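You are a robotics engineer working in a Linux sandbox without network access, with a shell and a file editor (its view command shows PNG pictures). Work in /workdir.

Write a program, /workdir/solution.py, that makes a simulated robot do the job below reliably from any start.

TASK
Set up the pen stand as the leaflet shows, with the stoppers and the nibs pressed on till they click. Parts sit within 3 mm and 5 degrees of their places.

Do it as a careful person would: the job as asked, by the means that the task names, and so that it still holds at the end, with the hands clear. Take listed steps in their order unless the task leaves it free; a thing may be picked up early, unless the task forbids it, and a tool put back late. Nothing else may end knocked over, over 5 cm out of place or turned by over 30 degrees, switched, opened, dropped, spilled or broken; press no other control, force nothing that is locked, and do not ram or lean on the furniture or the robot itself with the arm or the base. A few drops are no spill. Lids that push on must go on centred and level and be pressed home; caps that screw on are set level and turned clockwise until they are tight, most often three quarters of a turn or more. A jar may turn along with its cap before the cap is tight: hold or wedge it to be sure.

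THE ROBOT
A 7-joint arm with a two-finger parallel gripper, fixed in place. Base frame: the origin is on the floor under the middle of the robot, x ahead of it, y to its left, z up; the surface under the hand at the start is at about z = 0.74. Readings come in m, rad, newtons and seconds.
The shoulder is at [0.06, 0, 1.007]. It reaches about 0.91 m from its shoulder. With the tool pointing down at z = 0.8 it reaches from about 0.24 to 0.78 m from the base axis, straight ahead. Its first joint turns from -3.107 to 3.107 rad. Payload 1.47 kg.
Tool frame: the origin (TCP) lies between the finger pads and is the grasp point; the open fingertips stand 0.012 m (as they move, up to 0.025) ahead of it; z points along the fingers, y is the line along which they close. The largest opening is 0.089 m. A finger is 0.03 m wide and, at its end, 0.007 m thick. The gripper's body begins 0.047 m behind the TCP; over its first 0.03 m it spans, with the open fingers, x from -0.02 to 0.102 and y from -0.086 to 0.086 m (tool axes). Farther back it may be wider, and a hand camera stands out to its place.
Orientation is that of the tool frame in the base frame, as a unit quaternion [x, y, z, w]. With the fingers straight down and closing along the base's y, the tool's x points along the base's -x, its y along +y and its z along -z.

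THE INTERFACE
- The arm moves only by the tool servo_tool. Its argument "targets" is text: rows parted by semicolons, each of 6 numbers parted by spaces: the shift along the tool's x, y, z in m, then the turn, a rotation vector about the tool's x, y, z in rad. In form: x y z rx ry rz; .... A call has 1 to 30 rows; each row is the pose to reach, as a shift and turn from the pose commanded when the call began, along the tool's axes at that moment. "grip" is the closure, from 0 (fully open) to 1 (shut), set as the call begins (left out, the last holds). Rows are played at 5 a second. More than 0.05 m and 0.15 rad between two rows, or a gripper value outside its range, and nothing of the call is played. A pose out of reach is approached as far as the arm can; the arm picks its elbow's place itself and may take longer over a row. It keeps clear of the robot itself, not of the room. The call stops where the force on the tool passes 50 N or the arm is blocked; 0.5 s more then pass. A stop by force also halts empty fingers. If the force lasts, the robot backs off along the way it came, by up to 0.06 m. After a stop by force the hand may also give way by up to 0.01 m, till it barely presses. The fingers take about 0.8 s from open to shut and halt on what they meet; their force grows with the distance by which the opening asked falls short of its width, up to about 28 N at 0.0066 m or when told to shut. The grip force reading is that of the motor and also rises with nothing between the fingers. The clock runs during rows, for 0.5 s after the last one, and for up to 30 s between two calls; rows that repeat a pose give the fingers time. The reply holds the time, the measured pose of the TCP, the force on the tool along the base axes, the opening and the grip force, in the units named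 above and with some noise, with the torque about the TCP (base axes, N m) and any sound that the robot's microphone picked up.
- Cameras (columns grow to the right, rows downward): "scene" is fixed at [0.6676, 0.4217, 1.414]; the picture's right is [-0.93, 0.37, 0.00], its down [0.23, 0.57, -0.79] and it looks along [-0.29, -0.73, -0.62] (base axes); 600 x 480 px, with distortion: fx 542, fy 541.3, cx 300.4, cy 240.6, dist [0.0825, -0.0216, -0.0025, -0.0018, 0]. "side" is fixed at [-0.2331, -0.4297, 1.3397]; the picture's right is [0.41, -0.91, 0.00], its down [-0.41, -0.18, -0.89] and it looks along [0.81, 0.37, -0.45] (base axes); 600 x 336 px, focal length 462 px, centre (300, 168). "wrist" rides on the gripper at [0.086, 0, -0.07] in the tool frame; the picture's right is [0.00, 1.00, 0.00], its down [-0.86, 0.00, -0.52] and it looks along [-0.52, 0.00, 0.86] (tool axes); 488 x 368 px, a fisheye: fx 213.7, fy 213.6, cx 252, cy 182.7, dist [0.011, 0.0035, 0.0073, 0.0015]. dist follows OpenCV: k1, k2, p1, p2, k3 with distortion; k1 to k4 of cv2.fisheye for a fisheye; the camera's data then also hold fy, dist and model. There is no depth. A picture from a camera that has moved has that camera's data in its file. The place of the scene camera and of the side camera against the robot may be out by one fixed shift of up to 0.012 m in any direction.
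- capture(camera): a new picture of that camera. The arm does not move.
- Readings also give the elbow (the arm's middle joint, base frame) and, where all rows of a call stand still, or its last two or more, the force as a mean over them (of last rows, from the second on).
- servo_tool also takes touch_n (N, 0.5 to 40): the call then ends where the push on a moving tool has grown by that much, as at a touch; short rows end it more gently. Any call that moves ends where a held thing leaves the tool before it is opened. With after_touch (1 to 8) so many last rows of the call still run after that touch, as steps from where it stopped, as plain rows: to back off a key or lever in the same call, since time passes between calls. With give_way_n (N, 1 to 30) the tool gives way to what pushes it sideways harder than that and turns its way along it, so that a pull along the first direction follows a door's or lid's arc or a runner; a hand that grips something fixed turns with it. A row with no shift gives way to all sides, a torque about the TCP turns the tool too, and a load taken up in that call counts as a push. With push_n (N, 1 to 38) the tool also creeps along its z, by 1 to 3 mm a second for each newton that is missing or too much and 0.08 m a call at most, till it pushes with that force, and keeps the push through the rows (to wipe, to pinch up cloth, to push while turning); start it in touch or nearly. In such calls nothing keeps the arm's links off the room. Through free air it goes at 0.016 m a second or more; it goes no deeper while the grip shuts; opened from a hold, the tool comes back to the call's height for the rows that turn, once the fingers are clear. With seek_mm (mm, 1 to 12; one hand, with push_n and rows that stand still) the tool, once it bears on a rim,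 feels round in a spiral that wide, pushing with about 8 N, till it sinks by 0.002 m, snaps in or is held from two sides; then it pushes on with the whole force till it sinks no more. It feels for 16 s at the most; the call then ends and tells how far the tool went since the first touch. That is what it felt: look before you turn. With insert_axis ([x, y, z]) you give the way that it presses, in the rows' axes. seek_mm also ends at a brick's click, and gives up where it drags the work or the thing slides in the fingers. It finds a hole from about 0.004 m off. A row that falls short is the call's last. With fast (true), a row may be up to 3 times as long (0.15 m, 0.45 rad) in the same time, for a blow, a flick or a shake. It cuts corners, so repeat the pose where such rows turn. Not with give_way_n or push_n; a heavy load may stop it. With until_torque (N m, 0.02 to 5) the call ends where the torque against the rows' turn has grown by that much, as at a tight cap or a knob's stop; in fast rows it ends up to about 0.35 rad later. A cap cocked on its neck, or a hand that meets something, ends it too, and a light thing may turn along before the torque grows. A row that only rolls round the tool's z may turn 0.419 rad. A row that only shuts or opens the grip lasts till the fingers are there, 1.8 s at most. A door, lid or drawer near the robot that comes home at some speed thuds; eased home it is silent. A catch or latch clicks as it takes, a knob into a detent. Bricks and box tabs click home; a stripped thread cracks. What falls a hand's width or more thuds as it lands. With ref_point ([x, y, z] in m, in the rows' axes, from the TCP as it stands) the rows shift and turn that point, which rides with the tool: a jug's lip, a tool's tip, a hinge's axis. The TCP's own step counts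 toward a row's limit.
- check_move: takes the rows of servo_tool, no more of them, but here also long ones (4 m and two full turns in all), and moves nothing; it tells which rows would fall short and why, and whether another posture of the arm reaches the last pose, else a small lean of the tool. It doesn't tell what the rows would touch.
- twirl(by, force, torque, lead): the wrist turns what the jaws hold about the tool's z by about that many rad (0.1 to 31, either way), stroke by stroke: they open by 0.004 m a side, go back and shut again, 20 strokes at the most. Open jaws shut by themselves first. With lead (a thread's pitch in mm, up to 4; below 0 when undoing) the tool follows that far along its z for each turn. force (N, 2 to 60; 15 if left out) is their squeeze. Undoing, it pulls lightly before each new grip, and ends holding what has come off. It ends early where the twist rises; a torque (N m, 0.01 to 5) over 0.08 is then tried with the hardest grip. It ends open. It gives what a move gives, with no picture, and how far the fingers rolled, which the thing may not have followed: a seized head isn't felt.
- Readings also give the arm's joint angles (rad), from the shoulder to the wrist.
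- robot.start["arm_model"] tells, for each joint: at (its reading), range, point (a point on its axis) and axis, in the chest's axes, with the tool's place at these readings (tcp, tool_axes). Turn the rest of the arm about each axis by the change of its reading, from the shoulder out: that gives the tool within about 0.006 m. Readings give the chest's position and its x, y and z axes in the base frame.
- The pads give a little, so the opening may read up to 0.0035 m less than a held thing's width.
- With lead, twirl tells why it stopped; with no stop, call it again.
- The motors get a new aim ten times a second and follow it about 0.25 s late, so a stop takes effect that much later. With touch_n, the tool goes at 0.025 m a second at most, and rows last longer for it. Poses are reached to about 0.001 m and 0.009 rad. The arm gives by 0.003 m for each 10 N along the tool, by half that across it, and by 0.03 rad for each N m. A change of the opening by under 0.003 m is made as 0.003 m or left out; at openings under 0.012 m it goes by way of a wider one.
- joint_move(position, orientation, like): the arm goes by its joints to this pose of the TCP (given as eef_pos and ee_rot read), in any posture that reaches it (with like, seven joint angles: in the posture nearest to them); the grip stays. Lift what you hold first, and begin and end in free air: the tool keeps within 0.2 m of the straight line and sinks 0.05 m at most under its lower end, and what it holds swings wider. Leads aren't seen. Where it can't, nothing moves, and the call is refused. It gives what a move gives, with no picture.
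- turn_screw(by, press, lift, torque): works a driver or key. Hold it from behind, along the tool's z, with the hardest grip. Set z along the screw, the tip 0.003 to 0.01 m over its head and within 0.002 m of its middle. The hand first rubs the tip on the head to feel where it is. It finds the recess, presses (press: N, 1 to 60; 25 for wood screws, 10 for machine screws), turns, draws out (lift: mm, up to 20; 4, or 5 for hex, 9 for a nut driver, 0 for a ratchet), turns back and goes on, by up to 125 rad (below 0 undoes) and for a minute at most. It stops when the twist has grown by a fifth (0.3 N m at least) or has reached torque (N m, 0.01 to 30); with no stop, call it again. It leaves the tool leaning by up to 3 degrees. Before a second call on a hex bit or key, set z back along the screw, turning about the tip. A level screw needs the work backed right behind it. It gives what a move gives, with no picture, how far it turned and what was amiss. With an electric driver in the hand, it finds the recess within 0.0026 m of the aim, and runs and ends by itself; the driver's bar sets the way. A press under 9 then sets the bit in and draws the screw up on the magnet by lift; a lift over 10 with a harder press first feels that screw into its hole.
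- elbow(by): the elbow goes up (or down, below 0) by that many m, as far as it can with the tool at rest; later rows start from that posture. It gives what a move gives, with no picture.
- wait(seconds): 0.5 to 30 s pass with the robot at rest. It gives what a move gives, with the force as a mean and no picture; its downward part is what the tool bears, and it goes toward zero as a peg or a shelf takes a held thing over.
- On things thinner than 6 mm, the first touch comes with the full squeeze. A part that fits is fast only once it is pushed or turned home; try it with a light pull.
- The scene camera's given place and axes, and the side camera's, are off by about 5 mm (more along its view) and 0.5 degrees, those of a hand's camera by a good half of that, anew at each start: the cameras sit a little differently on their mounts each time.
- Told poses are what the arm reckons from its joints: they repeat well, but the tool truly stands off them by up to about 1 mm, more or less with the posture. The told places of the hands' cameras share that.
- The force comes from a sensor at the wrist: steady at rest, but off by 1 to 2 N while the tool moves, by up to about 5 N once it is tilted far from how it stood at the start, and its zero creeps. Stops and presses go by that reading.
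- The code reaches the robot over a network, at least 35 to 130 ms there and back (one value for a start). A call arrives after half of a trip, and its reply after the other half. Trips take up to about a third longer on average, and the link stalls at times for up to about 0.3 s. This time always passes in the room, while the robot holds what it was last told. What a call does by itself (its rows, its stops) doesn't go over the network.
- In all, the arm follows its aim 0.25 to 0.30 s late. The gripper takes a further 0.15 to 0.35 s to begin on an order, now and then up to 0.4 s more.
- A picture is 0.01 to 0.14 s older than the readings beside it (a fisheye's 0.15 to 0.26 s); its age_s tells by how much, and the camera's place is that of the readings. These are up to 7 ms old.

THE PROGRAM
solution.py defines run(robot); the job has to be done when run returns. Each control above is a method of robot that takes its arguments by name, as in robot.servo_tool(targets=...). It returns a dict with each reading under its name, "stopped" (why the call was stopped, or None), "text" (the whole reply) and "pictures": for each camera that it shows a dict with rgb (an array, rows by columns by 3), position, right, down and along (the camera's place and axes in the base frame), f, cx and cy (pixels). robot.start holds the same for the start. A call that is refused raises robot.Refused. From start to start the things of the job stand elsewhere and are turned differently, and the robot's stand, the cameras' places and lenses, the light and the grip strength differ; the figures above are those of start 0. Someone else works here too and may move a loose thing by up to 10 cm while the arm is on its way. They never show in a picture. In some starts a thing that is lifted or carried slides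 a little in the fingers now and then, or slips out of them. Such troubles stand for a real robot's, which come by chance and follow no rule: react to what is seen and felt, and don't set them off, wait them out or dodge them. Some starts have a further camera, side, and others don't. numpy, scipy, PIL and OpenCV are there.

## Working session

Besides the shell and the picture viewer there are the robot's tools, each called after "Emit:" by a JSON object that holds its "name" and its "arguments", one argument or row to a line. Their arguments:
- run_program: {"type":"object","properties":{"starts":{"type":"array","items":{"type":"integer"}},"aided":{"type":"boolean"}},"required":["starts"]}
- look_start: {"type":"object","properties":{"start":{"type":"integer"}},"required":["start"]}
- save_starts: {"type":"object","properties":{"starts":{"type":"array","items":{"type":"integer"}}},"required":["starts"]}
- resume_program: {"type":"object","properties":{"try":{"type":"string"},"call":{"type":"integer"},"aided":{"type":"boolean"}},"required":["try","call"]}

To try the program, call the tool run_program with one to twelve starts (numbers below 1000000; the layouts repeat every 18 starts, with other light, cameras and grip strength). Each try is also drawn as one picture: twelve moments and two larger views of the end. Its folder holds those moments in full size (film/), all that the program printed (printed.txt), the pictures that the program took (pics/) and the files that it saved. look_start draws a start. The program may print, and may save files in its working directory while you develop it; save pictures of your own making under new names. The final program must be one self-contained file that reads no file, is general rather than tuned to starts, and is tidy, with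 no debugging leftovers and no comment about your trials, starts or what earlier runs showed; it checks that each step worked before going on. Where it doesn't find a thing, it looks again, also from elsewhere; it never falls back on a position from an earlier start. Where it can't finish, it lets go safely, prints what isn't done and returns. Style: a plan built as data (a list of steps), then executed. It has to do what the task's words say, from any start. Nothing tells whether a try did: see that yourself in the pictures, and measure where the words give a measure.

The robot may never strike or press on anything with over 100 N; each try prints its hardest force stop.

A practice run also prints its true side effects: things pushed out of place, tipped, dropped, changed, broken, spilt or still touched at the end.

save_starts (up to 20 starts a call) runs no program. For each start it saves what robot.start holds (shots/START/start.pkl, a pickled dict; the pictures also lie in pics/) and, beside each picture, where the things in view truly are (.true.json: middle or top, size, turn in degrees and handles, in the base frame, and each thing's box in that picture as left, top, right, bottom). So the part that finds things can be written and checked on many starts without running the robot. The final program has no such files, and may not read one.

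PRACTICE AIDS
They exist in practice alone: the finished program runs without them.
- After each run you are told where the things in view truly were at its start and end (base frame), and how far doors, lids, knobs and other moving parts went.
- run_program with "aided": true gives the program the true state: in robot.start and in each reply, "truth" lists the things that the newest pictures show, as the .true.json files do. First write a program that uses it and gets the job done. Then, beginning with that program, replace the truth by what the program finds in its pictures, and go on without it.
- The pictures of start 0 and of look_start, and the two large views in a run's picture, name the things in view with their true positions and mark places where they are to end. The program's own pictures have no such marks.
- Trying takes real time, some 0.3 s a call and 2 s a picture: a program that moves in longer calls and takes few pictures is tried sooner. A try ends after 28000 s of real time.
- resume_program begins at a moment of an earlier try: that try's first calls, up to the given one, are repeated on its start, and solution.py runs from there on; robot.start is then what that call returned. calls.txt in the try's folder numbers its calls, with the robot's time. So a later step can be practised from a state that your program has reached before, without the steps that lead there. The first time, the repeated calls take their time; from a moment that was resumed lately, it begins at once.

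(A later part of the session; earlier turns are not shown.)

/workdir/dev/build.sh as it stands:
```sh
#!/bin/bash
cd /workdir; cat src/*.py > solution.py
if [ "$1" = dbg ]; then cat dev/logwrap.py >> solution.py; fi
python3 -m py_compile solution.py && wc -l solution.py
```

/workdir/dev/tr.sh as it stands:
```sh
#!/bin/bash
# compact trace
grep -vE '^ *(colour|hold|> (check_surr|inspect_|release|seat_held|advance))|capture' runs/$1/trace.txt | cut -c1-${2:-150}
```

```bash
cd /workdir && cat runs/032_start243/printed.txt | head -30; for r in 243 251; do echo == $r; dev/tr.sh 032_start$r 170 > /tmp/tr.txt; n=$(grep -n 'red holder is not seen' /tmp/tr.txt | head -1 | cut -d: -f1); sed -n "$((n-42)),${n}p" /tmp/tr.txt; done
```

```text
Looking again: the inkwell is no longer between the fingers
Looking again: the stopper is no longer between the fingers
Looking again: the black holder is no longer between the fingers
Looking again: the red holder is no longer between the fingers
Looking again: the red holder is not seen in its place
Looking again: the nib is no longer between the fingers
Looking again: the red holder is not where it was
Looking again: the nib is no longer between the fingers
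Looking again: the nib is no longer between the fingers
Looking again: the left nib is not seen in its place
Looking again: no nib can be reached
Looking again: no nib can be reached
Looking again: no nib can be reached
Looking again: the left nib is not seen in its place
Looking again: no black holder can be reached
Looking again: no black holder can be reached
Looking again: no black holder can be reached
Looking again: no black holder can be reached
Looking again: no black holder can be reached
Looking again: no black holder can be reached
Looking again: no nib can be reached
Looking again: no nib can be reached
Looking again: no nib can be reached
Looking again: no nib can be reached
Not done: black holder, left nib, right nib
== 243
 leaflet@(861.4 271.8 871.8) t0.0 h-90
 inkwell@(682.5 128.3 776.3) t0.0 h-179 [err(0.5 0.3 0.3) t0 y-4]
 inkwell@(622.4 128.1 776.3) t0.0 h-179 [err(0.4 1.1 0.3) t0 y-164]
 stopper@(682.3 128.2 799.9) t0.0 h-179 [err(0.3 0.2 -0.1) t0 y19]
 stopper@(622.2 128.0 799.8) t0.0 h-179 [err(0.2 1.0 -0.2) t0 y-63]
 black holder@(717.5 83.5 838.3) t0.3 h-179 [err(0.5 0.5 0.3) t0 y96]
 red holder@(721.0 -120.6 750.8) t96.0 h-80 [err(-0.0 0.4 4.8) t89 y-175]
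 nib@(553.2 -0.0 799.0) t0.0 h-88 [err(0.2 -0.0 0.0) t0 y-88]
 nib@(603.4 1.0 799.0) t0.0 h-89 [err(0.4 0.0 0.0) t0 y-88]
 > choose red holder cpu510
  = red holder@(721.0 -120.6 750.8) t96.0 h-80 [err(-0.0 0.4 4.8) t89 y-175] T(cost 19.9 pick (724.2 -144.2 769.4)t168 place (596.7 62.2 860.0)t96 goal (589.3 81.8 773.8)
 > take red holder@(721.0 -120.6 750.8) t96.0 h-80 [err(-0.0 0.4 4.8) t89 y-175] T(cost 19.9 pick (724.2 -144.2 769.4)t168 place (596.7 62.2 860.0)t96 goal (589.3 81.8 77
  #268 t530 r1 grip=0.739 (478.6 310.8 965.0) lean0 j(-0.2 0.0 1.1 2.7) F(-0.7 0.6 -0.8) gap23.1 gf0  
  #269 t536 r26  (722.1 -145.0 813.1) lean12 j(-0.2 0.4 1.2 1.0) F(-1.2 0.7 -1.1) gap23.1 gf0  
  refit 0.75 moved(1.7 1.7 -0.0) red holder@(721.3 -119.2 750.8) t96.0 h-81 [err(0.3 1.8 4.8) t89 y-175]
  confirm 0.64 
  #271 t538 r3  (723.8 -142.2 794.1) lean12 j(-0.2 0.4 1.2 1.0) F(-0.8 0.4 -1.0) gap23.1 gf0  
  #272 t539 r2  (724.0 -143.4 794.5) lean12 j(-0.2 0.4 1.2 1.0) F(-1.0 0.4 -0.5) gap23.1 gf0  
  #273 t540 r2  (724.2 -142.2 794.9) lean12 j(-0.2 0.4 1.2 1.0) F(-0.5 0.6 -0.8) gap23.1 gf0  
  #274 t542 r7 touch_n=4 (724.2 -143.9 769.0) lean12 j(-0.2 0.4 1.2 1.0) F(-0.9 0.2 -1.0) gap23.1 gf0  
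  #275 t543 r1 grip=1 (724.0 -142.6 769.0) lean12 j(-0.2 0.4 1.2 0.9) F(-0.7 0.2 -0.7) gap12.1 gf28  
  #276 t545 r6  (724.3 -143.2 814.4) lean12 j(-0.2 0.4 1.2 1.0) F(-0.4 0.6 -1.1) gap12.1 gf27  
   refit 0.62 moved(-0.1 -0.1 0.2) red holder@(721.2 -119.9 796.4) t96.0 h-81 [err(-0.8 2.1 5.4) t89 y-175]
  = True
  > line_up red holder (596.1 62.6 859.9)t96 cpu525
   #278 t552 r30  (655.6 -32.9 915.5) lean51 j(0.3 0.5 1.8 -0.7) F(-0.8 1.0 -1.4) gap12.1 gf28  
   #279 t557 r22  (596.0 62.5 916.1) lean84 j(0.6 0.7 1.8 -2.2) F(-0.7 0.9 -1.7) gap12.1 gf28  
   #280 t558 relbow by=0.2 (596.1 62.1 915.6) lean84 j(0.3 0.9 1.9 -2.3) F(-0.9 1.1 -1.6) gap12.1 gf28  
    refit 0.46 moved(0.1 0.0 -0.3) red holder@(589.2 81.2 893.8) t0.3 h-174 [err(2.2 -4.8 -2.2) t8 y-59]
    refit 0.65 moved(-0.1 -0.4 -0.0) base@(653.0 112.0 752.8) t0.0 h-179
   #282 t560 r3 touch_n=4 (596.2 62.3 906.1) lean84 j(0.3 0.9 1.9 -2.3) F(-0.6 1.3 -1.3) gap12.1 gf28  
    refit 0.53 moved(-0.1 -0.0 -0.1) red holder@(589.4 81.5 884.2) t0.2 h-174 [err(2.4 -4.5 -2.8) t8 y-59]
   = (596.3 62.4 860.2)t96
  > insert red holder (596.3 62.4 860.2)t96 cpu537
   #284 t561 r2  (596.2 62.2 906.2) lean84 j(0.3 0.9 1.9 -2.3) F(-0.6 1.3 -1.5) gap12.1 gf28  
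   #285 t566 r19 touch_n=4 (596.3 63.0 857.2) lean84 j(0.3 0.9 1.9 -2.3) F(-1.0 1.5 -0.5) gap12.1 gf28 stopped in row 19: the force on the tool changed by as much as was 
   #286 t567 r1 grip=0.739 (596.3 63.0 857.2) lean84 j(0.3 0.9 1.9 -2.3) F(-0.8 1.1 -1.5) gap23.1 gf0  
   #287 t569 r6  (596.5 63.2 902.6) lean84 j(0.3 0.9 1.9 -2.3) F(-0.9 1.2 -1.8) gap23.1 gf0  
   = red holder@(589.5 82.0 835.2) t0.4 h-175 [err(2.5 -4.0 -51.8) t8 y-59]
  > check_seated red holder red holder@(589.5 82.0 835.2) t0.4 h-175 [err(2.5 -4.0 -51.8) t8 y-59] cpu543
   refit 0.33 moved(-0.0 -0.1 -0.0) red holder@(590.1 80.7 838.3) t0.8 h-175 [err(3.1 -8.3 0.3) t11 y-59]
   confirm 0.23 
   !  the red holder is not seen in its place
== 251
   #429 t959 r2  (750.4 240.8 946.6) lean12 j(0.1 -0.1 1.2 0.0) F(0.6 0.0 -0.3) gap12.5 gf28  
   #430 t964 r19 touch_n=4 (750.7 240.3 898.8) lean12 j(0.1 -0.1 1.0 0.0) F(0.4 0.1 1.0) gap12.5 gf28 stopped in row 19: the force on the tool changed by as much as was a
   #431 t965 r1 grip=0.728 (750.7 240.3 898.7) lean12 j(0.1 -0.1 1.0 0.0) F(0.3 0.0 0.4) gap24.1 gf0  
   #432 t967 r6  (750.7 240.1 943.2) lean12 j(0.1 -0.1 1.1 0.0) F(0.4 -0.3 0.1) gap24.1 gf0  
   = black holder@(753.3 241.7 836.5) t0.4 h180 [err(1.3 0.7 -47.5) t1 y169]
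  > check_seated black holder black holder@(753.3 241.7 836.5) t0.4 h180 [err(1.3 0.7 -47.5) t1 y169] cpu1020
   refit 0.56 moved(0.1 0.1 -0.0) black holder@(754.4 242.3 838.1) t1.2 h180 [err(-1.6 0.3 2.1) t1 y168]
   confirm 0.52 
 > choose red holder cpu1021
  = red holder@(711.2 166.0 782.4) t92.8 h83 [err(-0.8 -1.0 0.4) t94 y-23] T(cost 16.1 pick (707.6 194.0 796.0)t144 place (619.3 228.6 864.9)t114 goal (625.0 243.9 773.7)
 > take red holder@(711.2 166.0 782.4) t92.8 h83 [err(-0.8 -1.0 0.4) t94 y-23] T(cost 16.1 pick (707.6 194.0 796.0)t144 place (619.3 228.6 864.9)t114 goal (625.0 243.9 77
  #434 t970 r1 grip=0.739 (750.7 240.0 943.1) lean12 j(0.1 -0.1 1.1 0.0) F(0.4 -0.3 0.1) gap24.1 gf0  
  #435 t974 r17  (707.4 194.8 841.0) lean36 j(-0.0 -0.7 1.0 -0.5) F(1.8 -0.5 -1.2) gap24.1 gf0  
  refit 0.63 moved(-1.3 1.1 -0.0) red holder@(710.1 167.0 782.4) t92.8 h83 [err(-1.9 0.0 0.4) t94 y-23]
  confirm 0.54 
  #437 t975 r3  (706.8 195.0 821.2) lean36 j(-0.1 -0.7 1.0 -0.5) F(1.8 -0.6 -1.2) gap24.1 gf0  
  #438 t978 r7 touch_n=4 (706.2 194.9 795.8) lean36 j(-0.1 -0.7 1.0 -0.5) F(1.6 -0.4 -1.1) gap24.1 gf0  
  #439 t979 r1 grip=1 (706.2 195.0 796.2) lean36 j(-0.1 -0.7 1.0 -0.5) F(1.5 -0.5 -0.4) gap11.9 gf28  
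  #440 t981 r6  (706.5 195.0 840.9) lean36 j(-0.0 -0.7 1.0 -0.5) F(1.7 -0.3 -1.4) gap11.9 gf28  
   refit 0.38 moved(-0.2 -0.0 0.9) red holder@(709.7 167.1 827.8) t92.5 h83 [err(-0.3 1.1 0.8) t93 y-20]
  = True
  > line_up red holder (619.1 228.2 864.8)t114 cpu1034
   #442 t988 r30  (663.0 212.2 921.5) lean31 j(0.4 -0.0 0.3 -1.1) F(0.6 0.3 -0.1) gap11.9 gf28  
   #443 t994 r26  (619.1 227.6 920.2) lean66 j(1.3 0.8 0.3 -2.0) F(1.3 3.7 -0.1) gap11.9 gf28  
   #444 t995 relbow by=0.2 (620.2 228.0 920.8) lean66 j(0.6 1.5 0.7 -2.3) F(1.4 3.7 -0.7) gap11.9 gf28  
    refit 0.17 moved(0.0 -0.1 -0.5) red holder@(626.2 243.4 893.6) t0.4 h9 [err(-1.8 -4.6 1.6) t10 y80]
    refit 0.64 moved(-2.0 -1.6 -0.0) base@(687.3 271.5 752.6) t0.0 h179
   #446 t997 r4 touch_n=4 (616.3 226.5 910.1) lean66 j(0.6 1.5 0.7 -2.3) F(1.2 3.7 0.0) gap11.9 gf28  
    refit 0.19 moved(0.1 -0.1 -0.5) red holder@(622.5 242.0 883.0) t0.2 h9 [err(-1.5 -5.0 1.0) t11 y80]
   = (617.1 226.6 864.8)t114
  > insert red holder (617.1 226.6 864.8)t114 cpu1047
   #448 t998 r2  (617.5 226.3 910.3) lean66 j(0.6 1.5 0.7 -2.3) F(1.4 3.8 0.0) gap11.9 gf28  
   #449 t1000 r2  (616.5 227.5 910.0) lean66 j(0.6 1.5 0.8 -2.3) F(1.4 3.5 0.1) gap11.9 gf28  
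   #450 t1001 r2  (617.2 226.3 909.9) lean66 j(0.6 1.5 0.7 -2.3) F(1.4 3.6 -0.1) gap11.9 gf28  
   #451 t1004 r19 touch_n=4 (617.8 227.6 880.3) lean66 j(0.6 1.5 0.7 -2.4) F(1.7 4.6 -0.3) gap11.9 gf28 stopped in row 12: the force on the tool changed by as much as was
   #452 t1006 r9 touch_n=6 (617.9 229.0 865.4) lean66 j(0.6 1.5 0.7 -2.5) F(2.6 5.9 1.0) gap11.9 gf27 stopped in row 8: the force on the tool changed by as much as was as
   #453 t1007 r1 grip=0.739 (617.0 226.2 865.5) lean66 j(0.6 1.5 0.7 -2.4) F(1.2 3.6 -0.1) gap23.2 gf0  
   #454 t1009 r6  (616.8 226.2 910.4) lean66 j(0.6 1.5 0.8 -2.3) F(1.2 3.4 0.0) gap23.2 gf0  ['heard: thud']
   = red holder@(623.9 244.9 838.9) t0.4 h10 [err(-0.1 -2.1 -43.1) t11 y80]
  > check_seated red holder red holder@(623.9 244.9 838.9) t0.4 h10 [err(-0.1 -2.1 -43.1) t11 y80] cpu1057
   refit 0.33 moved(0.1 -0.1 -0.0) red holder@(623.2 241.6 838.2) t0.6 h10 [err(452.2 38.6 806.2) t118 y-74]
   confirm 0.00 
   !  the red holder is not seen in its place
```

```bash
cd /workdir && r=243; dev/tr.sh 032_start$r 170 > /tmp/tr.txt; n=$(grep -n 'red holder is not seen' /tmp/tr.txt | head -1 | cut -d: -f1); sed -n "$n,\$p" /tmp/tr.txt | grep -E '^ *(>|!|=|INJ)|^ (red|black) holder|^ nib|placed' | grep -v "> recover" | cut -c1-170 | head -110
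```

```text
   !  the red holder is not seen in its place
  !  the red holder is not seen in its place
 !  the red holder is not seen in its place
> survey 5 cpu545
 mount (2.5 2.1 1.0) (-0.21 0.38 -0.09) placed ['base', 'left inkwell', 'right inkwell', 'left stopper', 'right stopper', 'black holder', 'red holder'] complete True
 black holder@(717.1 83.4 838.3) t0.2 h-179 [err(0.1 0.4 0.3) t0 y96]
 red holder@(589.9 81.1 838.3) t0.7 h-179 [err(2.9 -7.9 0.3) t11 y-59]
 nib@(603.1 1.1 799.0) t0.0 h-88 [err(0.1 0.1 0.0) t0 y-88]
 nib@(553.3 -0.2 799.0) t0.0 h-89 [err(0.3 -0.2 0.0) t0 y-88]
 > choose left nib cpu588
  = nib@(603.1 1.1 799.0) t0.0 h-88 [err(0.1 0.1 0.0) t0 y-88] T(cost 2.7 pick (603.1 1.1 809.3)t180 place (716.9 83.5 923.7)t180 goal (716.9 83.5 894.4)t0 w8.0) True
 > take nib@(603.1 1.1 799.0) t0.0 h-88 [err(0.1 0.1 0.0) t0 y-88] T(cost 2.7 pick (603.1 1.1 809.3)t180 place (716.9 83.5 923.7)t180 goal (716.9 83.5 894.4)t0 w8.0) True
  = True
 INJECTED DROP nib (599.9 2.8 906.1)
 !  the nib is no longer between the fingers
> survey 6 cpu627
 mount (2.2 2.1 1.0) (-0.23 0.41 0.02) placed ['base', 'left inkwell', 'right inkwell', 'left stopper', 'right stopper', 'black holder'] complete True
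 black holder@(717.3 83.2 838.3) t0.2 h-179 [err(0.3 0.2 0.3) t0 y96]
 red holder@(588.0 81.5 837.9) t3.5 h-179 [err(1.0 -7.5 -0.1) t11 y-59]
 nib@(571.2 22.5 783.8) t90.0 h141 [err(-0.8 1.5 -0.2) t90 y-133]
 nib@(553.0 -0.2 799.0) t0.0 h-88 [err(0.0 -0.2 0.0) t0 y-88]
 > choose red holder cpu690
  = red holder@(588.0 81.5 837.9) t3.5 h-179 [err(1.0 -7.5 -0.1) t11 y-59] T(cost 0.2 pick (591.3 79.5 900.7)t176 place (589.5 81.6 901.2)t180 goal (589.5 81.5 773.8)t0 w
 > take red holder@(588.0 81.5 837.9) t3.5 h-179 [err(1.0 -7.5 -0.1) t11 y-59] T(cost 0.2 pick (591.3 79.5 900.7)t176 place (589.5 81.6 901.2)t180 goal (589.5 81.5 773.8)
  !  the red holder is not where it was
 !  the red holder is not where it was
> survey 7 cpu700
 mount (2.0 1.7 0.9) (-0.24 0.43 -0.00) placed ['base', 'left inkwell', 'right inkwell', 'left stopper', 'right stopper', 'black holder'] complete True
 black holder@(717.5 83.3 838.6) t0.2 h-179 [err(0.5 0.3 0.6) t0 y96]
 red holder@(587.5 88.7 837.6) t11.1 h0 [err(0.5 -0.3 -0.4) t11 y-59]
 nib@(553.1 -0.5 799.0) t0.0 h-88 [err(0.1 -0.5 0.0) t0 y-88]
 nib@(571.7 22.9 783.8) t90.0 h140 [err(-0.3 1.9 -0.2) t90 y-133]
 > choose red holder cpu793
  = red holder@(587.5 88.7 837.6) t11.1 h0 [err(0.5 -0.3 -0.4) t11 y-59] T(cost 0.5 pick (591.2 78.8 899.6)t175 place (587.5 81.1 901.2)t174 goal (589.2 81.4 773.9)t0 w12
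 > take red holder@(587.5 88.7 837.6) t11.1 h0 [err(0.5 -0.3 -0.4) t11 y-59] T(cost 0.5 pick (591.2 78.8 899.6)t175 place (587.5 81.1 901.2)t174 goal (589.2 81.4 773.9)t0
  = True
  > line_up red holder (586.8 80.6 901.1)t173 cpu809
   = (587.3 81.0 901.7)t173
  > insert red holder (587.3 81.0 901.7)t173 cpu815
   = red holder@(590.1 81.5 837.7) t0.3 h81 [err(0.1 0.5 -47.3) t1 y21]
  > check_seated red holder red holder@(590.1 81.5 837.7) t0.3 h81 [err(0.1 0.5 -47.3) t1 y21] cpu821
 > choose left nib cpu822
  = nib@(553.1 -0.5 799.0) t0.0 h-88 [err(0.1 -0.5 0.0) t0 y-88] T(cost 2.7 pick (553.1 -0.5 809.3)t180 place (717.5 83.5 923.9)t180 goal (717.5 83.5 894.7)t0 w8.0) True
 > take nib@(553.1 -0.5 799.0) t0.0 h-88 [err(0.1 -0.5 0.0) t0 y-88] T(cost 2.7 pick (553.1 -0.5 809.3)t180 place (717.5 83.5 923.9)t180 goal (717.5 83.5 894.7)t0 w8.0) T
  = True
 INJECTED DROP nib (553.8 0.1 862.4)
 !  the nib is no longer between the fingers
> survey 8 cpu847
 mount (2.0 1.9 0.7) (-0.25 0.45 -0.02) placed ['base', 'left inkwell', 'right inkwell', 'left stopper', 'right stopper', 'black holder', 'red holder'] complete True
 black holder@(717.5 83.0 838.3) t0.1 h-179 [err(0.5 -0.0 0.3) t0 y96]
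 red holder@(589.2 81.1 838.3) t0.2 h-179 [err(0.2 0.1 0.3) t0 y22]
 nib@(571.3 20.5 783.8) t90.0 h136 [err(-0.7 -0.5 -0.2) t90 y-133]
 nib@(553.3 0.0 799.0) t0.0 h-89 [err(1.3 0.0 0.0) t0 y-89]
 > choose left nib cpu893
  = nib@(553.3 0.0 799.0) t0.0 h-89 [err(1.3 0.0 0.0) t0 y-89] T(cost 2.7 pick (553.3 0.0 809.3)t180 place (717.5 83.0 923.7)t180 goal (717.5 83.0 894.4)t0 w8.0) True
 > take nib@(553.3 0.0 799.0) t0.0 h-89 [err(1.3 0.0 0.0) t0 y-89] T(cost 2.7 pick (553.3 0.0 809.3)t180 place (717.5 83.0 923.7)t180 goal (717.5 83.0 894.4)t0 w8.0) True
  = True
 INJECTED DROP nib (554.4 -1.4 884.1)
 !  the nib is no longer between the fingers
> survey 9 cpu922
 mount (2.2 2.1 0.9) (-0.21 0.38 0.07) placed ['base', 'left inkwell', 'right inkwell', 'left stopper', 'right stopper', 'black holder', 'red holder'] complete True
 black holder@(717.5 82.9 838.3) t0.1 h-179 [err(0.5 -0.1 0.3) t0 y96]
 red holder@(589.2 81.2 838.3) t0.3 h-179 [err(0.2 0.2 0.3) t0 y22]
 nib@(568.3 -16.5 783.8) t90.0 h171 [err(-4.7 0.5 -0.2) t90 y77]
 nib@(575.2 19.3 783.8) t90.0 h-38 [err(3.2 -1.7 -0.2) t90 y-133]
 > choose left nib cpu954
  = nib@(575.2 19.3 783.8) t90.0 h-38 [err(3.2 -1.7 -0.2) t90 y-133] T(cost 26.2 pick (583.1 13.2 805.8)t180 place (715.8 61.1 923.4)t90 goal (717.5 83.0 894.4)t0 w8.0) T
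 > take nib@(575.2 19.3 783.8) t90.0 h-38 [err(3.2 -1.7 -0.2) t90 y-133] T(cost 26.2 pick (583.1 13.2 805.8)t180 place (715.8 61.1 923.4)t90 goal (717.5 83.0 894.4)t0 w8.
  = False
 > choose left nib cpu977
  = nib@(571.7 21.0 783.8) t90.0 h134 [err(-0.3 -0.0 -0.2) t90 y-133] T(cost 28.9 pick (571.6 18.1 807.3)t175 place (705.9 62.5 911.4)t90 goal (717.5 83.0 894.4)t0 w8.0) 
 > take nib@(571.7 21.0 783.8) t90.0 h134 [err(-0.3 -0.0 -0.2) t90 y-133] T(cost 28.9 pick (571.6 18.1 807.3)t175 place (705.9 62.5 911.4)t90 goal (717.5 83.0 894.4)t0 w8
  = True
 > put_away  cpu1017
  > set_down (484.5 -77.1 743.8)t90 (493.4 -90.7 767.0)t180 cpu1017
    = nib@(495.1 -93.0 743.6) t89.9 h-57 [err(1.1 -1.0 -45.4) t90 y34]
 > choose left nib cpu1034
  = nib@(568.3 -16.5 783.8) t90.0 h171 [err(-4.7 0.5 -0.2) t90 y77] T(cost 25.3 pick (570.3 -16.8 805.8)t180 place (706.7 63.8 911.4)t90 goal (717.5 83.0 894.4)t0 w8.0) T
 > take nib@(568.3 -16.5 783.8) t90.0 h171 [err(-4.7 0.5 -0.2) t90 y77] T(cost 25.3 pick (570.3 -16.8 805.8)t180 place (706.7 63.8 911.4)t90 goal (717.5 83.0 894.4)t0 w8.
  = True
  > line_up left nib (706.5 63.7 911.4)t90 cpu1068
   = (704.9 62.9 911.4)t90
  > insert left nib (704.9 62.9 911.4)t90 cpu1081
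   = nib@(715.8 83.1 922.5) t0.1 h-29 [err(-0.2 0.1 -1.5) t180 y-20]
  > check_seated left nib nib@(715.8 83.1 922.5) t0.1 h-29 [err(-0.2 0.1 -1.5) t180 y-20] cpu1096
   !  the left nib is not seen in its place
  !  the left nib is not seen in its place
 !  the left nib is not seen in its place
> survey 10 cpu1098
 mount (2.5 2.0 0.8) (-0.24 0.37 -0.06) placed ['base', 'left inkwell', 'right inkwell', 'left stopper', 'right stopper', 'black holder', 'red holder'] complete True
 black holder@(717.3 83.2 838.5) t0.4 h-179 [err(0.3 0.2 0.5) t0 y96]
 red holder@(589.2 80.9 838.3) t0.1 h-179 [err(0.2 -0.1 0.3) t0 y22]
 nib@(657.9 97.7 777.7) t90.0 h173 [err(1.9 -0.3 -0.3) t90 y82]
 nib@(494.3 -93.4 743.8) t90.0 h-57 [err(0.3 -1.4 -0.2) t90 y33]
 > choose left nib cpu1134
  = nib@(494.3 -93.4 743.8) t90.0 h-57 [err(0.3 -1.4 -0.2) t90 y33] T(cost 25.5 pick (493.2 -91.7 765.8)t180 place (709.6 104.1 911.6)t90 goal (717.4 83.6 894.5)t0 w8.0) 
 > take nib@(494.3 -93.4 743.8) t90.0 h-57 [err(0.3 -1.4 -0.2) t90 y33] T(cost 25.5 pick (493.2 -91.7 765.8)t180 place (709.6 104.1 911.6)t90 goal (717.4 83.6 894.5)t0 w8
  = True
  > line_up left nib (717.6 61.4 911.3)t90 cpu1185
   = (718.0 59.4 911.3)t90
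  > insert left nib (718.0 59.4 911.3)t90 cpu1201
   = nib@(717.5 82.8 914.9) t0.2 h-180 [err(-0.5 1.8 -19.1) t0 y163]
  > check_seated left nib nib@(717.5 82.8 914.9) t0.2 h-180 [err(-0.5 1.8 -19.1) t0 y163] cpu1220
 > take nib@(717.9 82.5 913.6) t0.2 h-180 [err(0.9 0.5 -0.4) t0 y162] T(cost 0.8 pick (717.8 82.5 939.8)t180 place (717.8 82.5 939.8)t180 goal (717.9 82.4 894.6)t0 w7.6) 
  = True
 > press left nib cpu1230
  = True
  = nib@(718.4 82.2 910.5) t0.3 h-179 [err(1.4 0.2 -3.5) t0 y162]
 > check_seated left nib nib@(718.4 82.2 910.5) t0.3 h-179 [err(1.4 0.2 -3.5) t0 y162] cpu1248
 > choose right nib cpu1249
```

```bash
cd /workdir && sed -i "s/^LIFT_DROPS = .*/LIFT_DROPS = []/" dev/logwrap.py && dev/build.sh && awk 'length>120' solution.py | wc -l && cp -r src /tmp/src_033 && grep -n "truth\|open(" solution.py | head
```

```text
1922 solution.py
0
```

Emit:
{"name": "run_program", "arguments": {
  "starts": [256,257,258,259,260,261,262,263,264,265,266,267]
}}

```text
start 256: the program ran to its end; ended at 559 s after 292 calls; force stops 0; side effects: none; picture: runs/033_start256/film.png
truly, at the start (base frame, m): slate stand base middle [0.643, 0.1, 0.779], turned 91.0 degrees; china inkwell middle [0.775, 0.047, 0.76], turned 126.0 degrees; black pen holder middle [0.639, -0.022, 0.82], turned 90.0 degrees; china inkwell middle [0.498, 0.254, 0.766], turned 145.0 degrees; red pen holder middle [0.689, -0.022, 0.82], turned 90.0 degrees; brass stopper middle [0.595, 0.279, 0.764], turned -13.0 degrees; gilt nib middle [0.539, -0.023, 0.799], turned -90.0 degrees; brass stopper middle [0.529, 0.134, 0.764], turned 100.0 degrees; gilt nib middle [0.589, -0.022, 0.799], turned -90.0 degrees; clear pane middle [0.605, -0.495, 0.777], turned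 -90.0 degrees; clear pane middle [0.647, -0.495, 0.777], turned -90.0 degrees; nib block middle [0.614, -0.022, 0.768], turned -90.0 degrees
truly, at the end (base frame, m): slate stand base middle [0.643, 0.099, 0.779], turned 91.0 degrees; china inkwell middle [0.658, 0.129, 0.776], turned -103.0 degrees; black pen holder middle [0.613, 0.035, 0.838], turned 90.0 degrees; china inkwell middle [0.658, 0.069, 0.776], turned 131.0 degrees; red pen holder middle [0.612, 0.163, 0.838], turned 105.0 degrees; brass stopper middle [0.658, 0.129, 0.8], turned -33.0 degrees; gilt nib middle [0.612, 0.163, 0.913], turned 90.0 degrees; brass stopper middle [0.658, 0.069, 0.8], turned 82.0 degrees; gilt nib middle [0.613, 0.035, 0.913], turned 90.0 degrees; brown desk board middle [0.609, 0.122, 0.745], turned -90.0 degrees; nib block middle [0.614, -0.023, 0.768], turned -90.0 degrees
Looking again: the inkwell is not where it was
The pen stand is set up.

start 257: the program ran to its end; ended at 376 s after 236 calls; force stops 0; side effects: none; picture: runs/033_start257/film.png
truly, at the start (base frame, m): slate stand base middle [0.633, 0.28, 0.779], turned -62.0 degrees; china inkwell middle [0.491, 0.19, 0.766], turned 170.0 degrees; black pen holder middle [0.658, 0.051, 0.82], turned 97.0 degrees; china inkwell middle [0.497, 0.315, 0.766], turned 55.0 degrees; red pen holder middle [0.707, 0.057, 0.82], turned 97.0 degrees; brass stopper middle [0.506, 0.039, 0.764], turned 5.0 degrees; gilt nib middle [0.558, 0.04, 0.799], turned -83.0 degrees; brass stopper middle [0.557, 0.139, 0.764], turned -101.0 degrees; gilt nib middle [0.608, 0.046, 0.799], turned -83.0 degrees; nib block middle [0.633, 0.048, 0.768], turned -83.0 degrees; brown desk board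 middle [0.611, 0.192, 0.745], turned -83.0 degrees
truly, at the end (base frame, m): slate stand base middle [0.633, 0.28, 0.779], turned -62.0 degrees; china inkwell middle [0.632, 0.246, 0.776], turned 132.0 degrees; black pen holder middle [0.63, 0.351, 0.838], turned 123.0 degrees; china inkwell middle [0.605, 0.299, 0.776], turned 49.0 degrees; red pen holder middle [0.69, 0.237, 0.838], turned 112.0 degrees; brass stopper middle [0.632, 0.246, 0.8], turned 22.0 degrees; gilt nib middle [0.69, 0.237, 0.913], turned -62.0 degrees; brass stopper middle [0.605, 0.299, 0.8], turned -84.0 degrees; gilt nib middle [0.63, 0.351, 0.913], turned -63.0 degrees; nib block middle [0.633, 0.048, 0.768], turned -83.0 degrees; brown desk board middle [0.611, 0.192, 0.745], turned -83.0 degrees
The pen stand is set up.

start 258: the program ran to its end; ended at 437 s after 261 calls; force stops 0; side effects: none; picture: runs/033_start258/film.png
truly, at the start (base frame, m): slate stand base middle [0.625, -0.122, 0.779], turned -144.0 degrees; china inkwell middle [0.44, 0.026, 0.76], turned -139.0 degrees; black pen holder middle [0.492, -0.198, 0.82], turned 47.0 degrees; china inkwell middle [0.72, -0.018, 0.766], turned 47.0 degrees; red pen holder middle [0.529, -0.232, 0.82], turned 47.0 degrees; brass stopper middle [0.782, -0.053, 0.756], turned 140.0 degrees; gilt nib middle [0.419, -0.13, 0.799], turned -133.0 degrees; brass stopper middle [0.539, -0.029, 0.764], turned 78.0 degrees; gilt nib middle [0.455, -0.164, 0.799], turned -133.0 degrees; nib block middle [0.474, -0.181, 0.768], turned -133.0 degrees
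truly, at the end (base frame, m): slate stand base middle [0.625, -0.122, 0.779], turned -144.0 degrees; china inkwell middle [0.59, -0.127, 0.776], turned 1.0 degrees; black pen holder middle [0.694, -0.108, 0.838], turned 61.0 degrees; china inkwell middle [0.639, -0.091, 0.776], turned 34.0 degrees; red pen holder middle [0.591, -0.184, 0.838], turned 56.0 degrees; brass stopper middle [0.59, -0.127, 0.8], turned -11.0 degrees; gilt nib middle [0.591, -0.184, 0.913], turned -142.0 degrees; brass stopper middle [0.639, -0.091, 0.8], turned 69.0 degrees; gilt nib middle [0.694, -0.108, 0.913], turned -143.0 degrees; brown desk board middle [0.568, -0.071, 0.745], turned -133.0 degrees; nib block middle [0.473, -0.181, 0.768], turned -133.0 degrees
The pen stand is set up.

start 259: the program ran to its end; ended at 501 s after 312 calls; force stops 0; side effects: none; picture: runs/033_start259/film.png
truly, at the start (base frame, m): slate stand base middle [0.634, 0.353, 0.779], turned -82.0 degrees; china inkwell middle [0.762, 0.308, 0.761], turned 93.0 degrees; black pen holder middle [0.649, 0.209, 0.82], turned 98.0 degrees; china inkwell middle [0.75, 0.485, 0.761], turned -66.0 degrees; red pen holder middle [0.698, 0.216, 0.82], turned 98.0 degrees; brass stopper middle [0.609, 0.504, 0.764], turned -161.0 degrees; gilt nib middle [0.55, 0.195, 0.799], turned -82.0 degrees; brass stopper middle [0.522, 0.315, 0.764], turned -76.0 degrees; gilt nib middle [0.599, 0.202, 0.799], turned -82.0 degrees; nib block middle [0.624, 0.206, 0.768], turned -82.0 degrees; clear pane middle [0.605, -0.295, 0.777], turned -90.0 degrees; brown desk board middle [0.599, 0.348, 0.745], turned -82.0 degrees; clear pane middle [0.647, -0.295, 0.777], turned -90.0 degrees
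truly, at the end (base frame, m): slate stand base middle [0.634, 0.353, 0.779], turned -82.0 degrees; china inkwell middle [0.614, 0.38, 0.776], turned 56.0 degrees; black pen holder middle [0.654, 0.421, 0.838], turned 113.0 degrees; china inkwell middle [0.622, 0.321, 0.776], turned -88.0 degrees; red pen holder middle [0.672, 0.294, 0.838], turned 103.0 degrees; brass stopper middle [0.622, 0.321, 0.8], turned -175.0 degrees; gilt nib middle [0.672, 0.294, 0.913], turned -82.0 degrees; brass stopper middle [0.614, 0.38, 0.8], turned -72.0 degrees; gilt nib middle [0.654, 0.421, 0.913], turned -83.0 degrees; nib block middle [0.624, 0.205, 0.768], turned -82.0 degrees; brown desk board middle [0.599, 0.348, 0.745], turned -82.0 degrees
The pen stand is set up.

start 260: the program ran to its end; ended at 425 s after 255 calls; force stops 0; side effects: none; picture: runs/033_start260/film.png
truly, at the start (base frame, m): slate stand base middle [0.611, 0.213, 0.779], turned -91.0 degrees; china inkwell middle [0.59, 0.338, 0.766], turned 166.0 degrees; black pen holder middle [0.604, 0.068, 0.82], turned 89.0 degrees; china inkwell middle [0.687, 0.346, 0.766], turned -174.0 degrees; red pen holder middle [0.654, 0.067, 0.82], turned 89.0 degrees; brass stopper middle [0.416, 0.359, 0.751], turned 24.0 degrees; gilt nib middle [0.504, 0.07, 0.799], turned -91.0 degrees; brass stopper middle [0.475, 0.155, 0.764], turned -19.0 degrees; gilt nib middle [0.554, 0.069, 0.799], turned -91.0 degrees; brown desk board middle [0.576, 0.214, 0.745], turned -91.0 degrees; nib block middle [0.579, 0.069, 0.768], turned -91.0 degrees
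truly, at the end (base frame, m): slate stand base middle [0.61, 0.213, 0.779], turned -91.0 degrees; china inkwell middle [0.594, 0.243, 0.776], turned 160.0 degrees; black pen holder middle [0.641, 0.276, 0.838], turned 104.0 degrees; china inkwell middle [0.594, 0.183, 0.776], turned -153.0 degrees; red pen holder middle [0.639, 0.148, 0.838], turned 94.0 degrees; brass stopper middle [0.594, 0.183, 0.8], turned 83.0 degrees; gilt nib middle [0.639, 0.148, 0.913], turned -90.0 degrees; brass stopper middle [0.594, 0.243, 0.8], turned -20.0 degrees; gilt nib middle [0.641, 0.276, 0.913], turned -90.0 degrees; nib block middle [0.579, 0.068, 0.768], turned -91.0 degrees; brown desk board middle [0.575, 0.214, 0.745], turned -91.0 degrees
The pen stand is set up.

start 261: the program ran to its end; ended at 449 s after 268 calls; force stops 0; side effects: none; picture: runs/033_start261/film.png
truly, at the start (base frame, m): slate stand base middle [0.652, 0.112, 0.779], turned -179.0 degrees; china inkwell middle [0.446, 0.227, 0.76], turned 105.0 degrees; black pen holder middle [0.653, 0.002, 0.82], turned 92.0 degrees; china inkwell middle [0.598, 0.316, 0.766], turned 18.0 degrees; red pen holder middle [0.703, 0.004, 0.82], turned 92.0 degrees; brass stopper middle [0.502, 0.142, 0.764], turned -51.0 degrees; gilt nib middle [0.553, 0.0, 0.799], turned -88.0 degrees; brass stopper middle [0.621, 0.235, 0.764], turned 27.0 degrees; gilt nib middle [0.603, 0.001, 0.799], turned -88.0 degrees; brown desk board middle [0.618, 0.147, 0.745], turned -88.0 degrees; nib block middle [0.628, 0.002, 0.768], turned -88.0 degrees
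truly, at the end (base frame, m): slate stand base middle [0.653, 0.111, 0.779], turned -179.0 degrees; china inkwell middle [0.622, 0.127, 0.776], turned -17.0 degrees; black pen holder middle [0.717, 0.082, 0.838], turned 95.0 degrees; china inkwell middle [0.682, 0.127, 0.776], turned -1.0 degrees; red pen holder middle [0.589, 0.081, 0.838], turned 100.0 degrees; brass stopper middle [0.622, 0.127, 0.8], turned -57.0 degrees; gilt nib middle [0.589, 0.081, 0.913], turned 179.0 degrees; brass stopper middle [0.682, 0.127, 0.8], turned 23.0 degrees; gilt nib middle [0.717, 0.082, 0.913], turned 177.0 degrees; nib block middle [0.628, 0.002, 0.768], turned -88.0 degrees; brown desk board middle [0.618, 0.147, 0.745], turned -88.0 degrees
Looking again: the inkwell is no longer between the fingers
The pen stand is set up.

start 262: the program ran to its end; ended at 448 s after 265 calls; force stops 0; side effects: none; picture: runs/033_start262/film.png
truly, at the start (base frame, m): slate stand base middle [0.548, 0.205, 0.779], turned -90.0 degrees; china inkwell middle [0.485, 0.369, 0.766], turned -132.0 degrees; black pen holder middle [0.543, 0.06, 0.82], turned 90.0 degrees; china inkwell middle [0.676, 0.359, 0.76], turned -130.0 degrees; red pen holder middle [0.593, 0.06, 0.82], turned 90.0 degrees; brass stopper middle [0.642, 0.252, 0.764], turned 172.0 degrees; gilt nib middle [0.443, 0.06, 0.799], turned -90.0 degrees; brass stopper middle [0.425, 0.24, 0.764], turned -75.0 degrees; gilt nib middle [0.493, 0.06, 0.799], turned -90.0 degrees; nib block middle [0.518, 0.06, 0.768], turned -90.0 degrees
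truly, at the end (base frame, m): slate stand base middle [0.548, 0.205, 0.779], turned -90.0 degrees; china inkwell middle [0.532, 0.234, 0.776], turned -144.0 degrees; black pen holder middle [0.578, 0.269, 0.838], turned 109.0 degrees; china inkwell middle [0.532, 0.175, 0.776], turned -180.0 degrees; red pen holder middle [0.578, 0.141, 0.838], turned 99.0 degrees; brass stopper middle [0.532, 0.175, 0.8], turned 165.0 degrees; gilt nib middle [0.578, 0.141, 0.913], turned -90.0 degrees; brass stopper middle [0.532, 0.234, 0.8], turned -81.0 degrees; gilt nib middle [0.578, 0.269, 0.913], turned -91.0 degrees; nib block middle [0.518, 0.06, 0.768], turned -90.0 degrees; brown desk board middle [0.513, 0.205, 0.745], turned -90.0 degrees; leaflet middle [0.808, 0.212, 0.873], turned -87.0 degrees
The pen stand is set up.

start 263: the program ran to its end; ended at 467 s after 266 calls; force stops 0; side effects: none; picture: runs/033_start263/film.png
truly, at the start (base frame, m): slate stand base middle [0.577, 0.197, 0.779], turned 6.0 degrees; china inkwell middle [0.583, 0.379, 0.766], turned -68.0 degrees; black pen holder middle [0.548, 0.078, 0.82], turned 91.0 degrees; china inkwell middle [0.351, 0.21, 0.76], turned 102.0 degrees; red pen holder middle [0.598, 0.079, 0.82], turned 91.0 degrees; brass stopper middle [0.346, 0.373, 0.752], turned -73.0 degrees; gilt nib middle [0.448, 0.077, 0.799], turned -89.0 degrees; brass stopper middle [0.457, 0.318, 0.764], turned -115.0 degrees; gilt nib middle [0.498, 0.078, 0.799], turned -89.0 degrees; nib block middle [0.523, 0.078, 0.768], turned -89.0 degrees; brown desk board middle [0.517, 0.223, 0.745], turned -89.0 degrees
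truly, at the end (base frame, m): slate stand base middle [0.577, 0.197, 0.779], turned 6.0 degrees; china inkwell middle [0.548, 0.177, 0.776], turned -83.0 degrees; black pen holder middle [0.51, 0.219, 0.838], turned 107.0 degrees; china inkwell middle [0.608, 0.184, 0.776], turned 139.0 degrees; red pen holder middle [0.637, 0.233, 0.838], turned 101.0 degrees; brass stopper middle [0.608, 0.184, 0.8], turned 148.0 degrees; gilt nib middle [0.637, 0.233, 0.913], turned 8.0 degrees; brass stopper middle [0.548, 0.177, 0.8], turned -137.0 degrees; gilt nib middle [0.51, 0.219, 0.913], turned 8.0 degrees; nib block middle [0.523, 0.078, 0.768], turned -89.0 degrees; brown desk board middle [0.517, 0.223, 0.745], turned -89.0 degrees
The pen stand is set up.

start 264: the program ran to its end; ended at 426 s after 262 calls; force stops 0; side effects: none; picture: runs/033_start264/film.png
truly, at the start (base frame, m): slate stand base middle [0.639, 0.213, 0.779], turned -100.0 degrees; china inkwell middle [0.641, 0.377, 0.766], turned -96.0 degrees; black pen holder middle [0.609, 0.071, 0.82], turned 80.0 degrees; china inkwell middle [0.744, 0.342, 0.766], turned 174.0 degrees; red pen holder middle [0.658, 0.062, 0.82], turned 80.0 degrees; brass stopper middle [0.459, 0.376, 0.752], turned -75.0 degrees; gilt nib middle [0.51, 0.088, 0.799], turned -100.0 degrees; brass stopper middle [0.511, 0.163, 0.764], turned 104.0 degrees; gilt nib middle [0.559, 0.079, 0.799], turned -100.0 degrees; nib block middle [0.584, 0.075, 0.768], turned -100.0 degrees; brown desk board middle [0.604, 0.219, 0.745], turned -100.0 degrees
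truly, at the end (base frame, m): slate stand base middle [0.639, 0.213, 0.779], turned -100.0 degrees; china inkwell middle [0.628, 0.244, 0.776], turned -107.0 degrees; black pen holder middle [0.679, 0.271, 0.838], turned 100.0 degrees; china inkwell middle [0.617, 0.185, 0.776], turned -156.0 degrees; red pen holder middle [0.657, 0.145, 0.838], turned 90.0 degrees; brass stopper middle [0.617, 0.185, 0.8], turned -116.0 degrees; gilt nib middle [0.657, 0.145, 0.913], turned -98.0 degrees; brass stopper middle [0.628, 0.244, 0.8], turned 106.0 degrees; gilt nib middle [0.679, 0.271, 0.913], turned -101.0 degrees; nib block middle [0.584, 0.075, 0.768], turned -100.0 degrees; brown desk board middle [0.604, 0.219, 0.745], turned -100.0 degrees
The pen stand is set up.

start 265: the program ran to its end; ended at 482 s after 274 calls; force stops 0; side effects: none; picture: runs/033_start265/film.png
truly, at the start (base frame, m): slate stand base middle [0.494, 0.218, 0.779], turned -83.0 degrees; china inkwell middle [0.348, 0.354, 0.766], turned 104.0 degrees; black pen holder middle [0.508, 0.074, 0.82], turned 97.0 degrees; china inkwell middle [0.441, 0.372, 0.766], turned 10.0 degrees; red pen holder middle [0.557, 0.08, 0.82], turned 97.0 degrees; brass stopper middle [0.291, 0.192, 0.752], turned 103.0 degrees; gilt nib middle [0.408, 0.061, 0.799], turned -83.0 degrees; brass stopper middle [0.398, 0.267, 0.764], turned -142.0 degrees; gilt nib middle [0.458, 0.067, 0.799], turned -83.0 degrees; nib block middle [0.483, 0.07, 0.768], turned -83.0 degrees; brown desk board middle [0.459, 0.214, 0.745], turned -83.0 degrees
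truly, at the end (base frame, m): slate stand base middle [0.494, 0.218, 0.779], turned -83.0 degrees; china inkwell middle [0.481, 0.186, 0.776], turned 112.0 degrees; black pen holder middle [0.515, 0.285, 0.838], turned 122.0 degrees; china inkwell middle [0.473, 0.245, 0.776], turned 0.0 degrees; red pen holder middle [0.532, 0.158, 0.838], turned 108.0 degrees; brass stopper middle [0.481, 0.186, 0.8], turned -171.0 degrees; gilt nib middle [0.532, 0.158, 0.913], turned -83.0 degrees; brass stopper middle [0.473, 0.245, 0.8], turned -135.0 degrees; gilt nib middle [0.515, 0.285, 0.913], turned -82.0 degrees; nib block middle [0.483, 0.07, 0.768], turned -83.0 degrees; brown desk board middle [0.459, 0.214, 0.745], turned -83.0 degrees; leaflet middle [0.774, 0.279, 0.873], turned -88.0 degrees
Looking again: the stopper is no longer between the fingers
The pen stand is set up.

start 266: the program ran to its end; ended at 454 s after 270 calls; force stops 0; side effects: none; picture: runs/033_start266/film.png
truly, at the start (base frame, m): slate stand base middle [0.598, 0.158, 0.779], turned -90.0 degrees; china inkwell middle [0.724, 0.257, 0.76], turned -52.0 degrees; black pen holder middle [0.592, 0.013, 0.82], turned 90.0 degrees; china inkwell middle [0.389, 0.157, 0.76], turned -104.0 degrees; red pen holder middle [0.642, 0.013, 0.82], turned 90.0 degrees; brass stopper middle [0.496, 0.313, 0.764], turned 72.0 degrees; gilt nib middle [0.492, 0.014, 0.799], turned -90.0 degrees; brass stopper middle [0.494, 0.106, 0.764], turned -149.0 degrees; gilt nib middle [0.542, 0.013, 0.799], turned -90.0 degrees; nib block middle [0.567, 0.013, 0.768], turned -90.0 degrees; clear pane middle [0.555, -0.445, 0.777], turned -90.0 degrees; clear pane middle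 [0.597, -0.445, 0.777], turned -90.0 degrees; clear pane middle [0.639, -0.445, 0.777], turned -90.0 degrees; backing board middle [0.68, -0.445, 0.777], turned -90.0 degrees
truly, at the end (base frame, m): slate stand base middle [0.598, 0.158, 0.779], turned -90.0 degrees; china inkwell middle [0.582, 0.188, 0.776], turned -41.0 degrees; black pen holder middle [0.628, 0.222, 0.838], turned 109.0 degrees; china inkwell middle [0.581, 0.128, 0.776], turned 2.0 degrees; red pen holder middle [0.627, 0.094, 0.838], turned 99.0 degrees; brass stopper middle [0.581, 0.128, 0.8], turned 57.0 degrees; gilt nib middle [0.627, 0.094, 0.913], turned -92.0 degrees; brass stopper middle [0.582, 0.188, 0.8], turned -145.0 degrees; gilt nib middle [0.628, 0.222, 0.913], turned -91.0 degrees; nib block middle [0.567, 0.013, 0.768], turned -90.0 degrees; brown desk board middle [0.563, 0.158, 0.745], turned -90.0 degrees
The pen stand is set up.

start 267: the program ran to its end; ended at 397 s after 243 calls; force stops 0; side effects: none; picture: runs/033_start267/film.png
truly, at the start (base frame, m): slate stand base middle [0.595, 0.221, 0.779], turned -93.0 degrees; china inkwell middle [0.386, 0.202, 0.761], turned -93.0 degrees; black pen holder middle [0.582, 0.077, 0.82], turned 87.0 degrees; china inkwell middle [0.689, 0.345, 0.766], turned 121.0 degrees; red pen holder middle [0.632, 0.074, 0.82], turned 87.0 degrees; brass stopper middle [0.457, 0.34, 0.764], turned -177.0 degrees; gilt nib middle [0.482, 0.082, 0.799], turned -93.0 degrees; brass stopper middle [0.495, 0.244, 0.764], turned -29.0 degrees; gilt nib middle [0.532, 0.079, 0.799], turned -93.0 degrees; nib block middle [0.557, 0.078, 0.768], turned -93.0 degrees; brown desk board middle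 [0.56, 0.223, 0.745], turned -93.0 degrees
truly, at the end (base frame, m): slate stand base middle [0.595, 0.221, 0.779], turned -93.0 degrees; china inkwell middle [0.577, 0.192, 0.776], turned -175.0 degrees; black pen holder middle [0.628, 0.283, 0.838], turned 107.0 degrees; china inkwell middle [0.581, 0.252, 0.776], turned 117.0 degrees; red pen holder middle [0.621, 0.156, 0.838], turned 96.0 degrees; brass stopper middle [0.577, 0.192, 0.8], turned 160.0 degrees; gilt nib middle [0.621, 0.156, 0.913], turned -93.0 degrees; brass stopper middle [0.581, 0.252, 0.8], turned -32.0 degrees; gilt nib middle [0.628, 0.283, 0.913], turned -93.0 degrees; nib block middle [0.557, 0.078, 0.768], turned -93.0 degrees; brown desk board middle [0.56, 0.223, 0.745], turned -93.0 degrees
The pen stand is set up.
```

View /workdir/runs/033_start265/film.png

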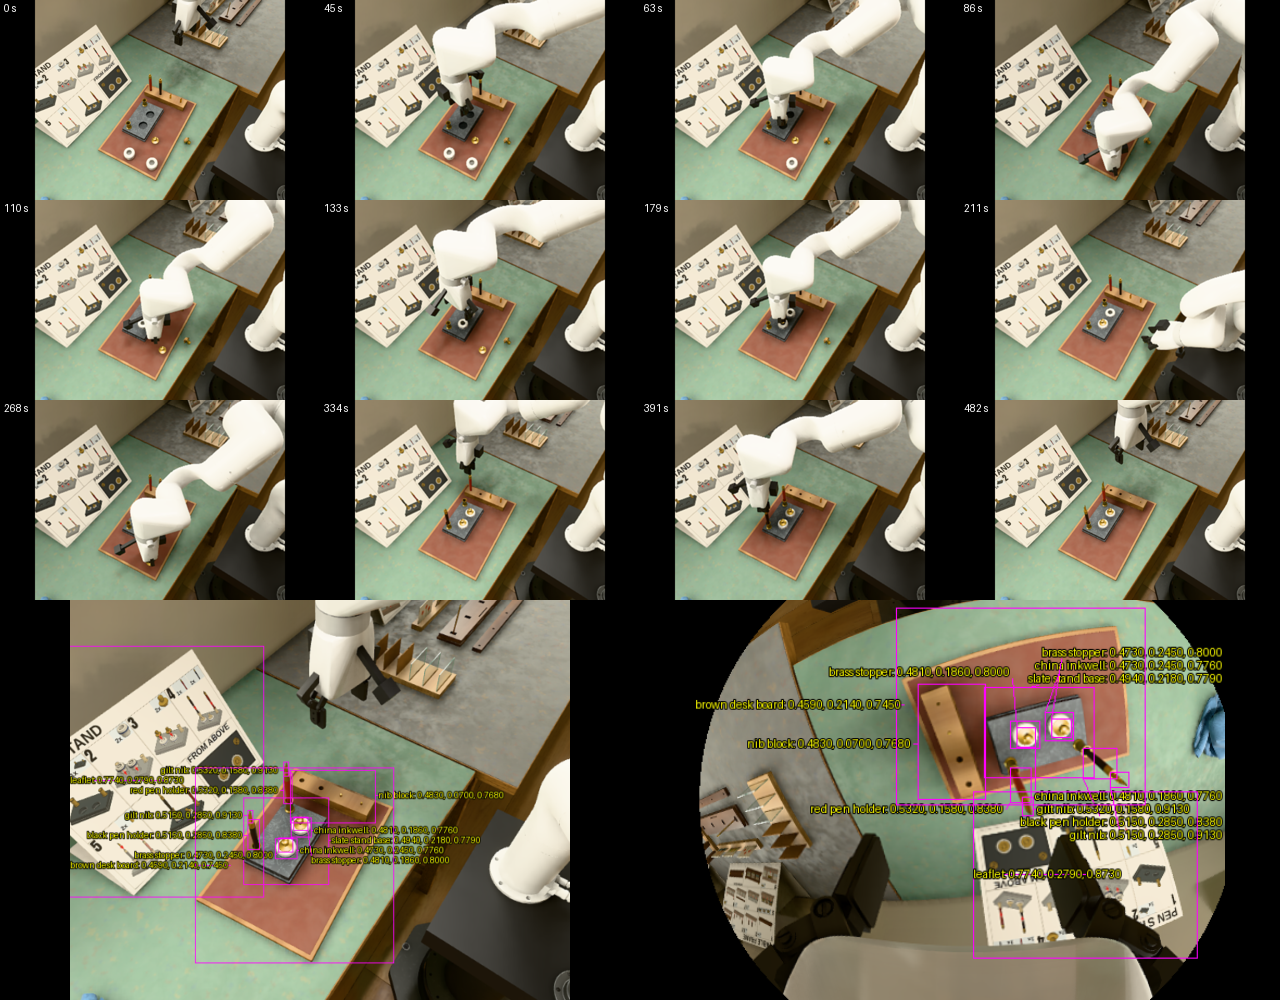

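```bash
cd /workdir && for d in runs/0*; do if [ -f $d/printed.txt ] && ! grep -qs INJECTED $d/trace.txt; then n=$(grep -c "no longer between" $d/printed.txt); [ $n -gt 0 ] && echo "$d $(grep 'no longer between' $d/printed.txt | sed 's/.*: the //; s/ is no longer.*//' | tr '\n' ',') | $(tail -1 $d/printed.txt | cut -c1-60)"; fi; done; ls runs | cut -c1-3 | uniq -c | tr '\n' ' '
```

```text
runs/019_start55 nib, | Not done: right nib
runs/020_start79 stopper, | Not done: left nib, right nib
runs/020_start85 inkwell, | Not done: right inkwell, right stopper
runs/025_start142 nib,nib, | Not done: right nib
runs/025_start153 stopper, | The pen stand is set up.
runs/028_start205 inkwell, | The pen stand is set up.
runs/028_start206 stopper, | The pen stand is set up.
runs/028_start212 inkwell,stopper, | The pen stand is set up.
runs/033_start261 inkwell, | The pen stand is set up.
runs/033_start265 stopper, | The pen stand is set up.
      1 002       1 003       1 004       1 005       9 006       1 007       1 008       1 009       1 010       1 011       1 012       1 013       9 014       1 015       1 016       2 017       6 018       8 019      10 020       6 021       6 022       6 024      12 025       6 026       4 027      12 028       1 029      12 030      10 031       8 032      12 033 
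```

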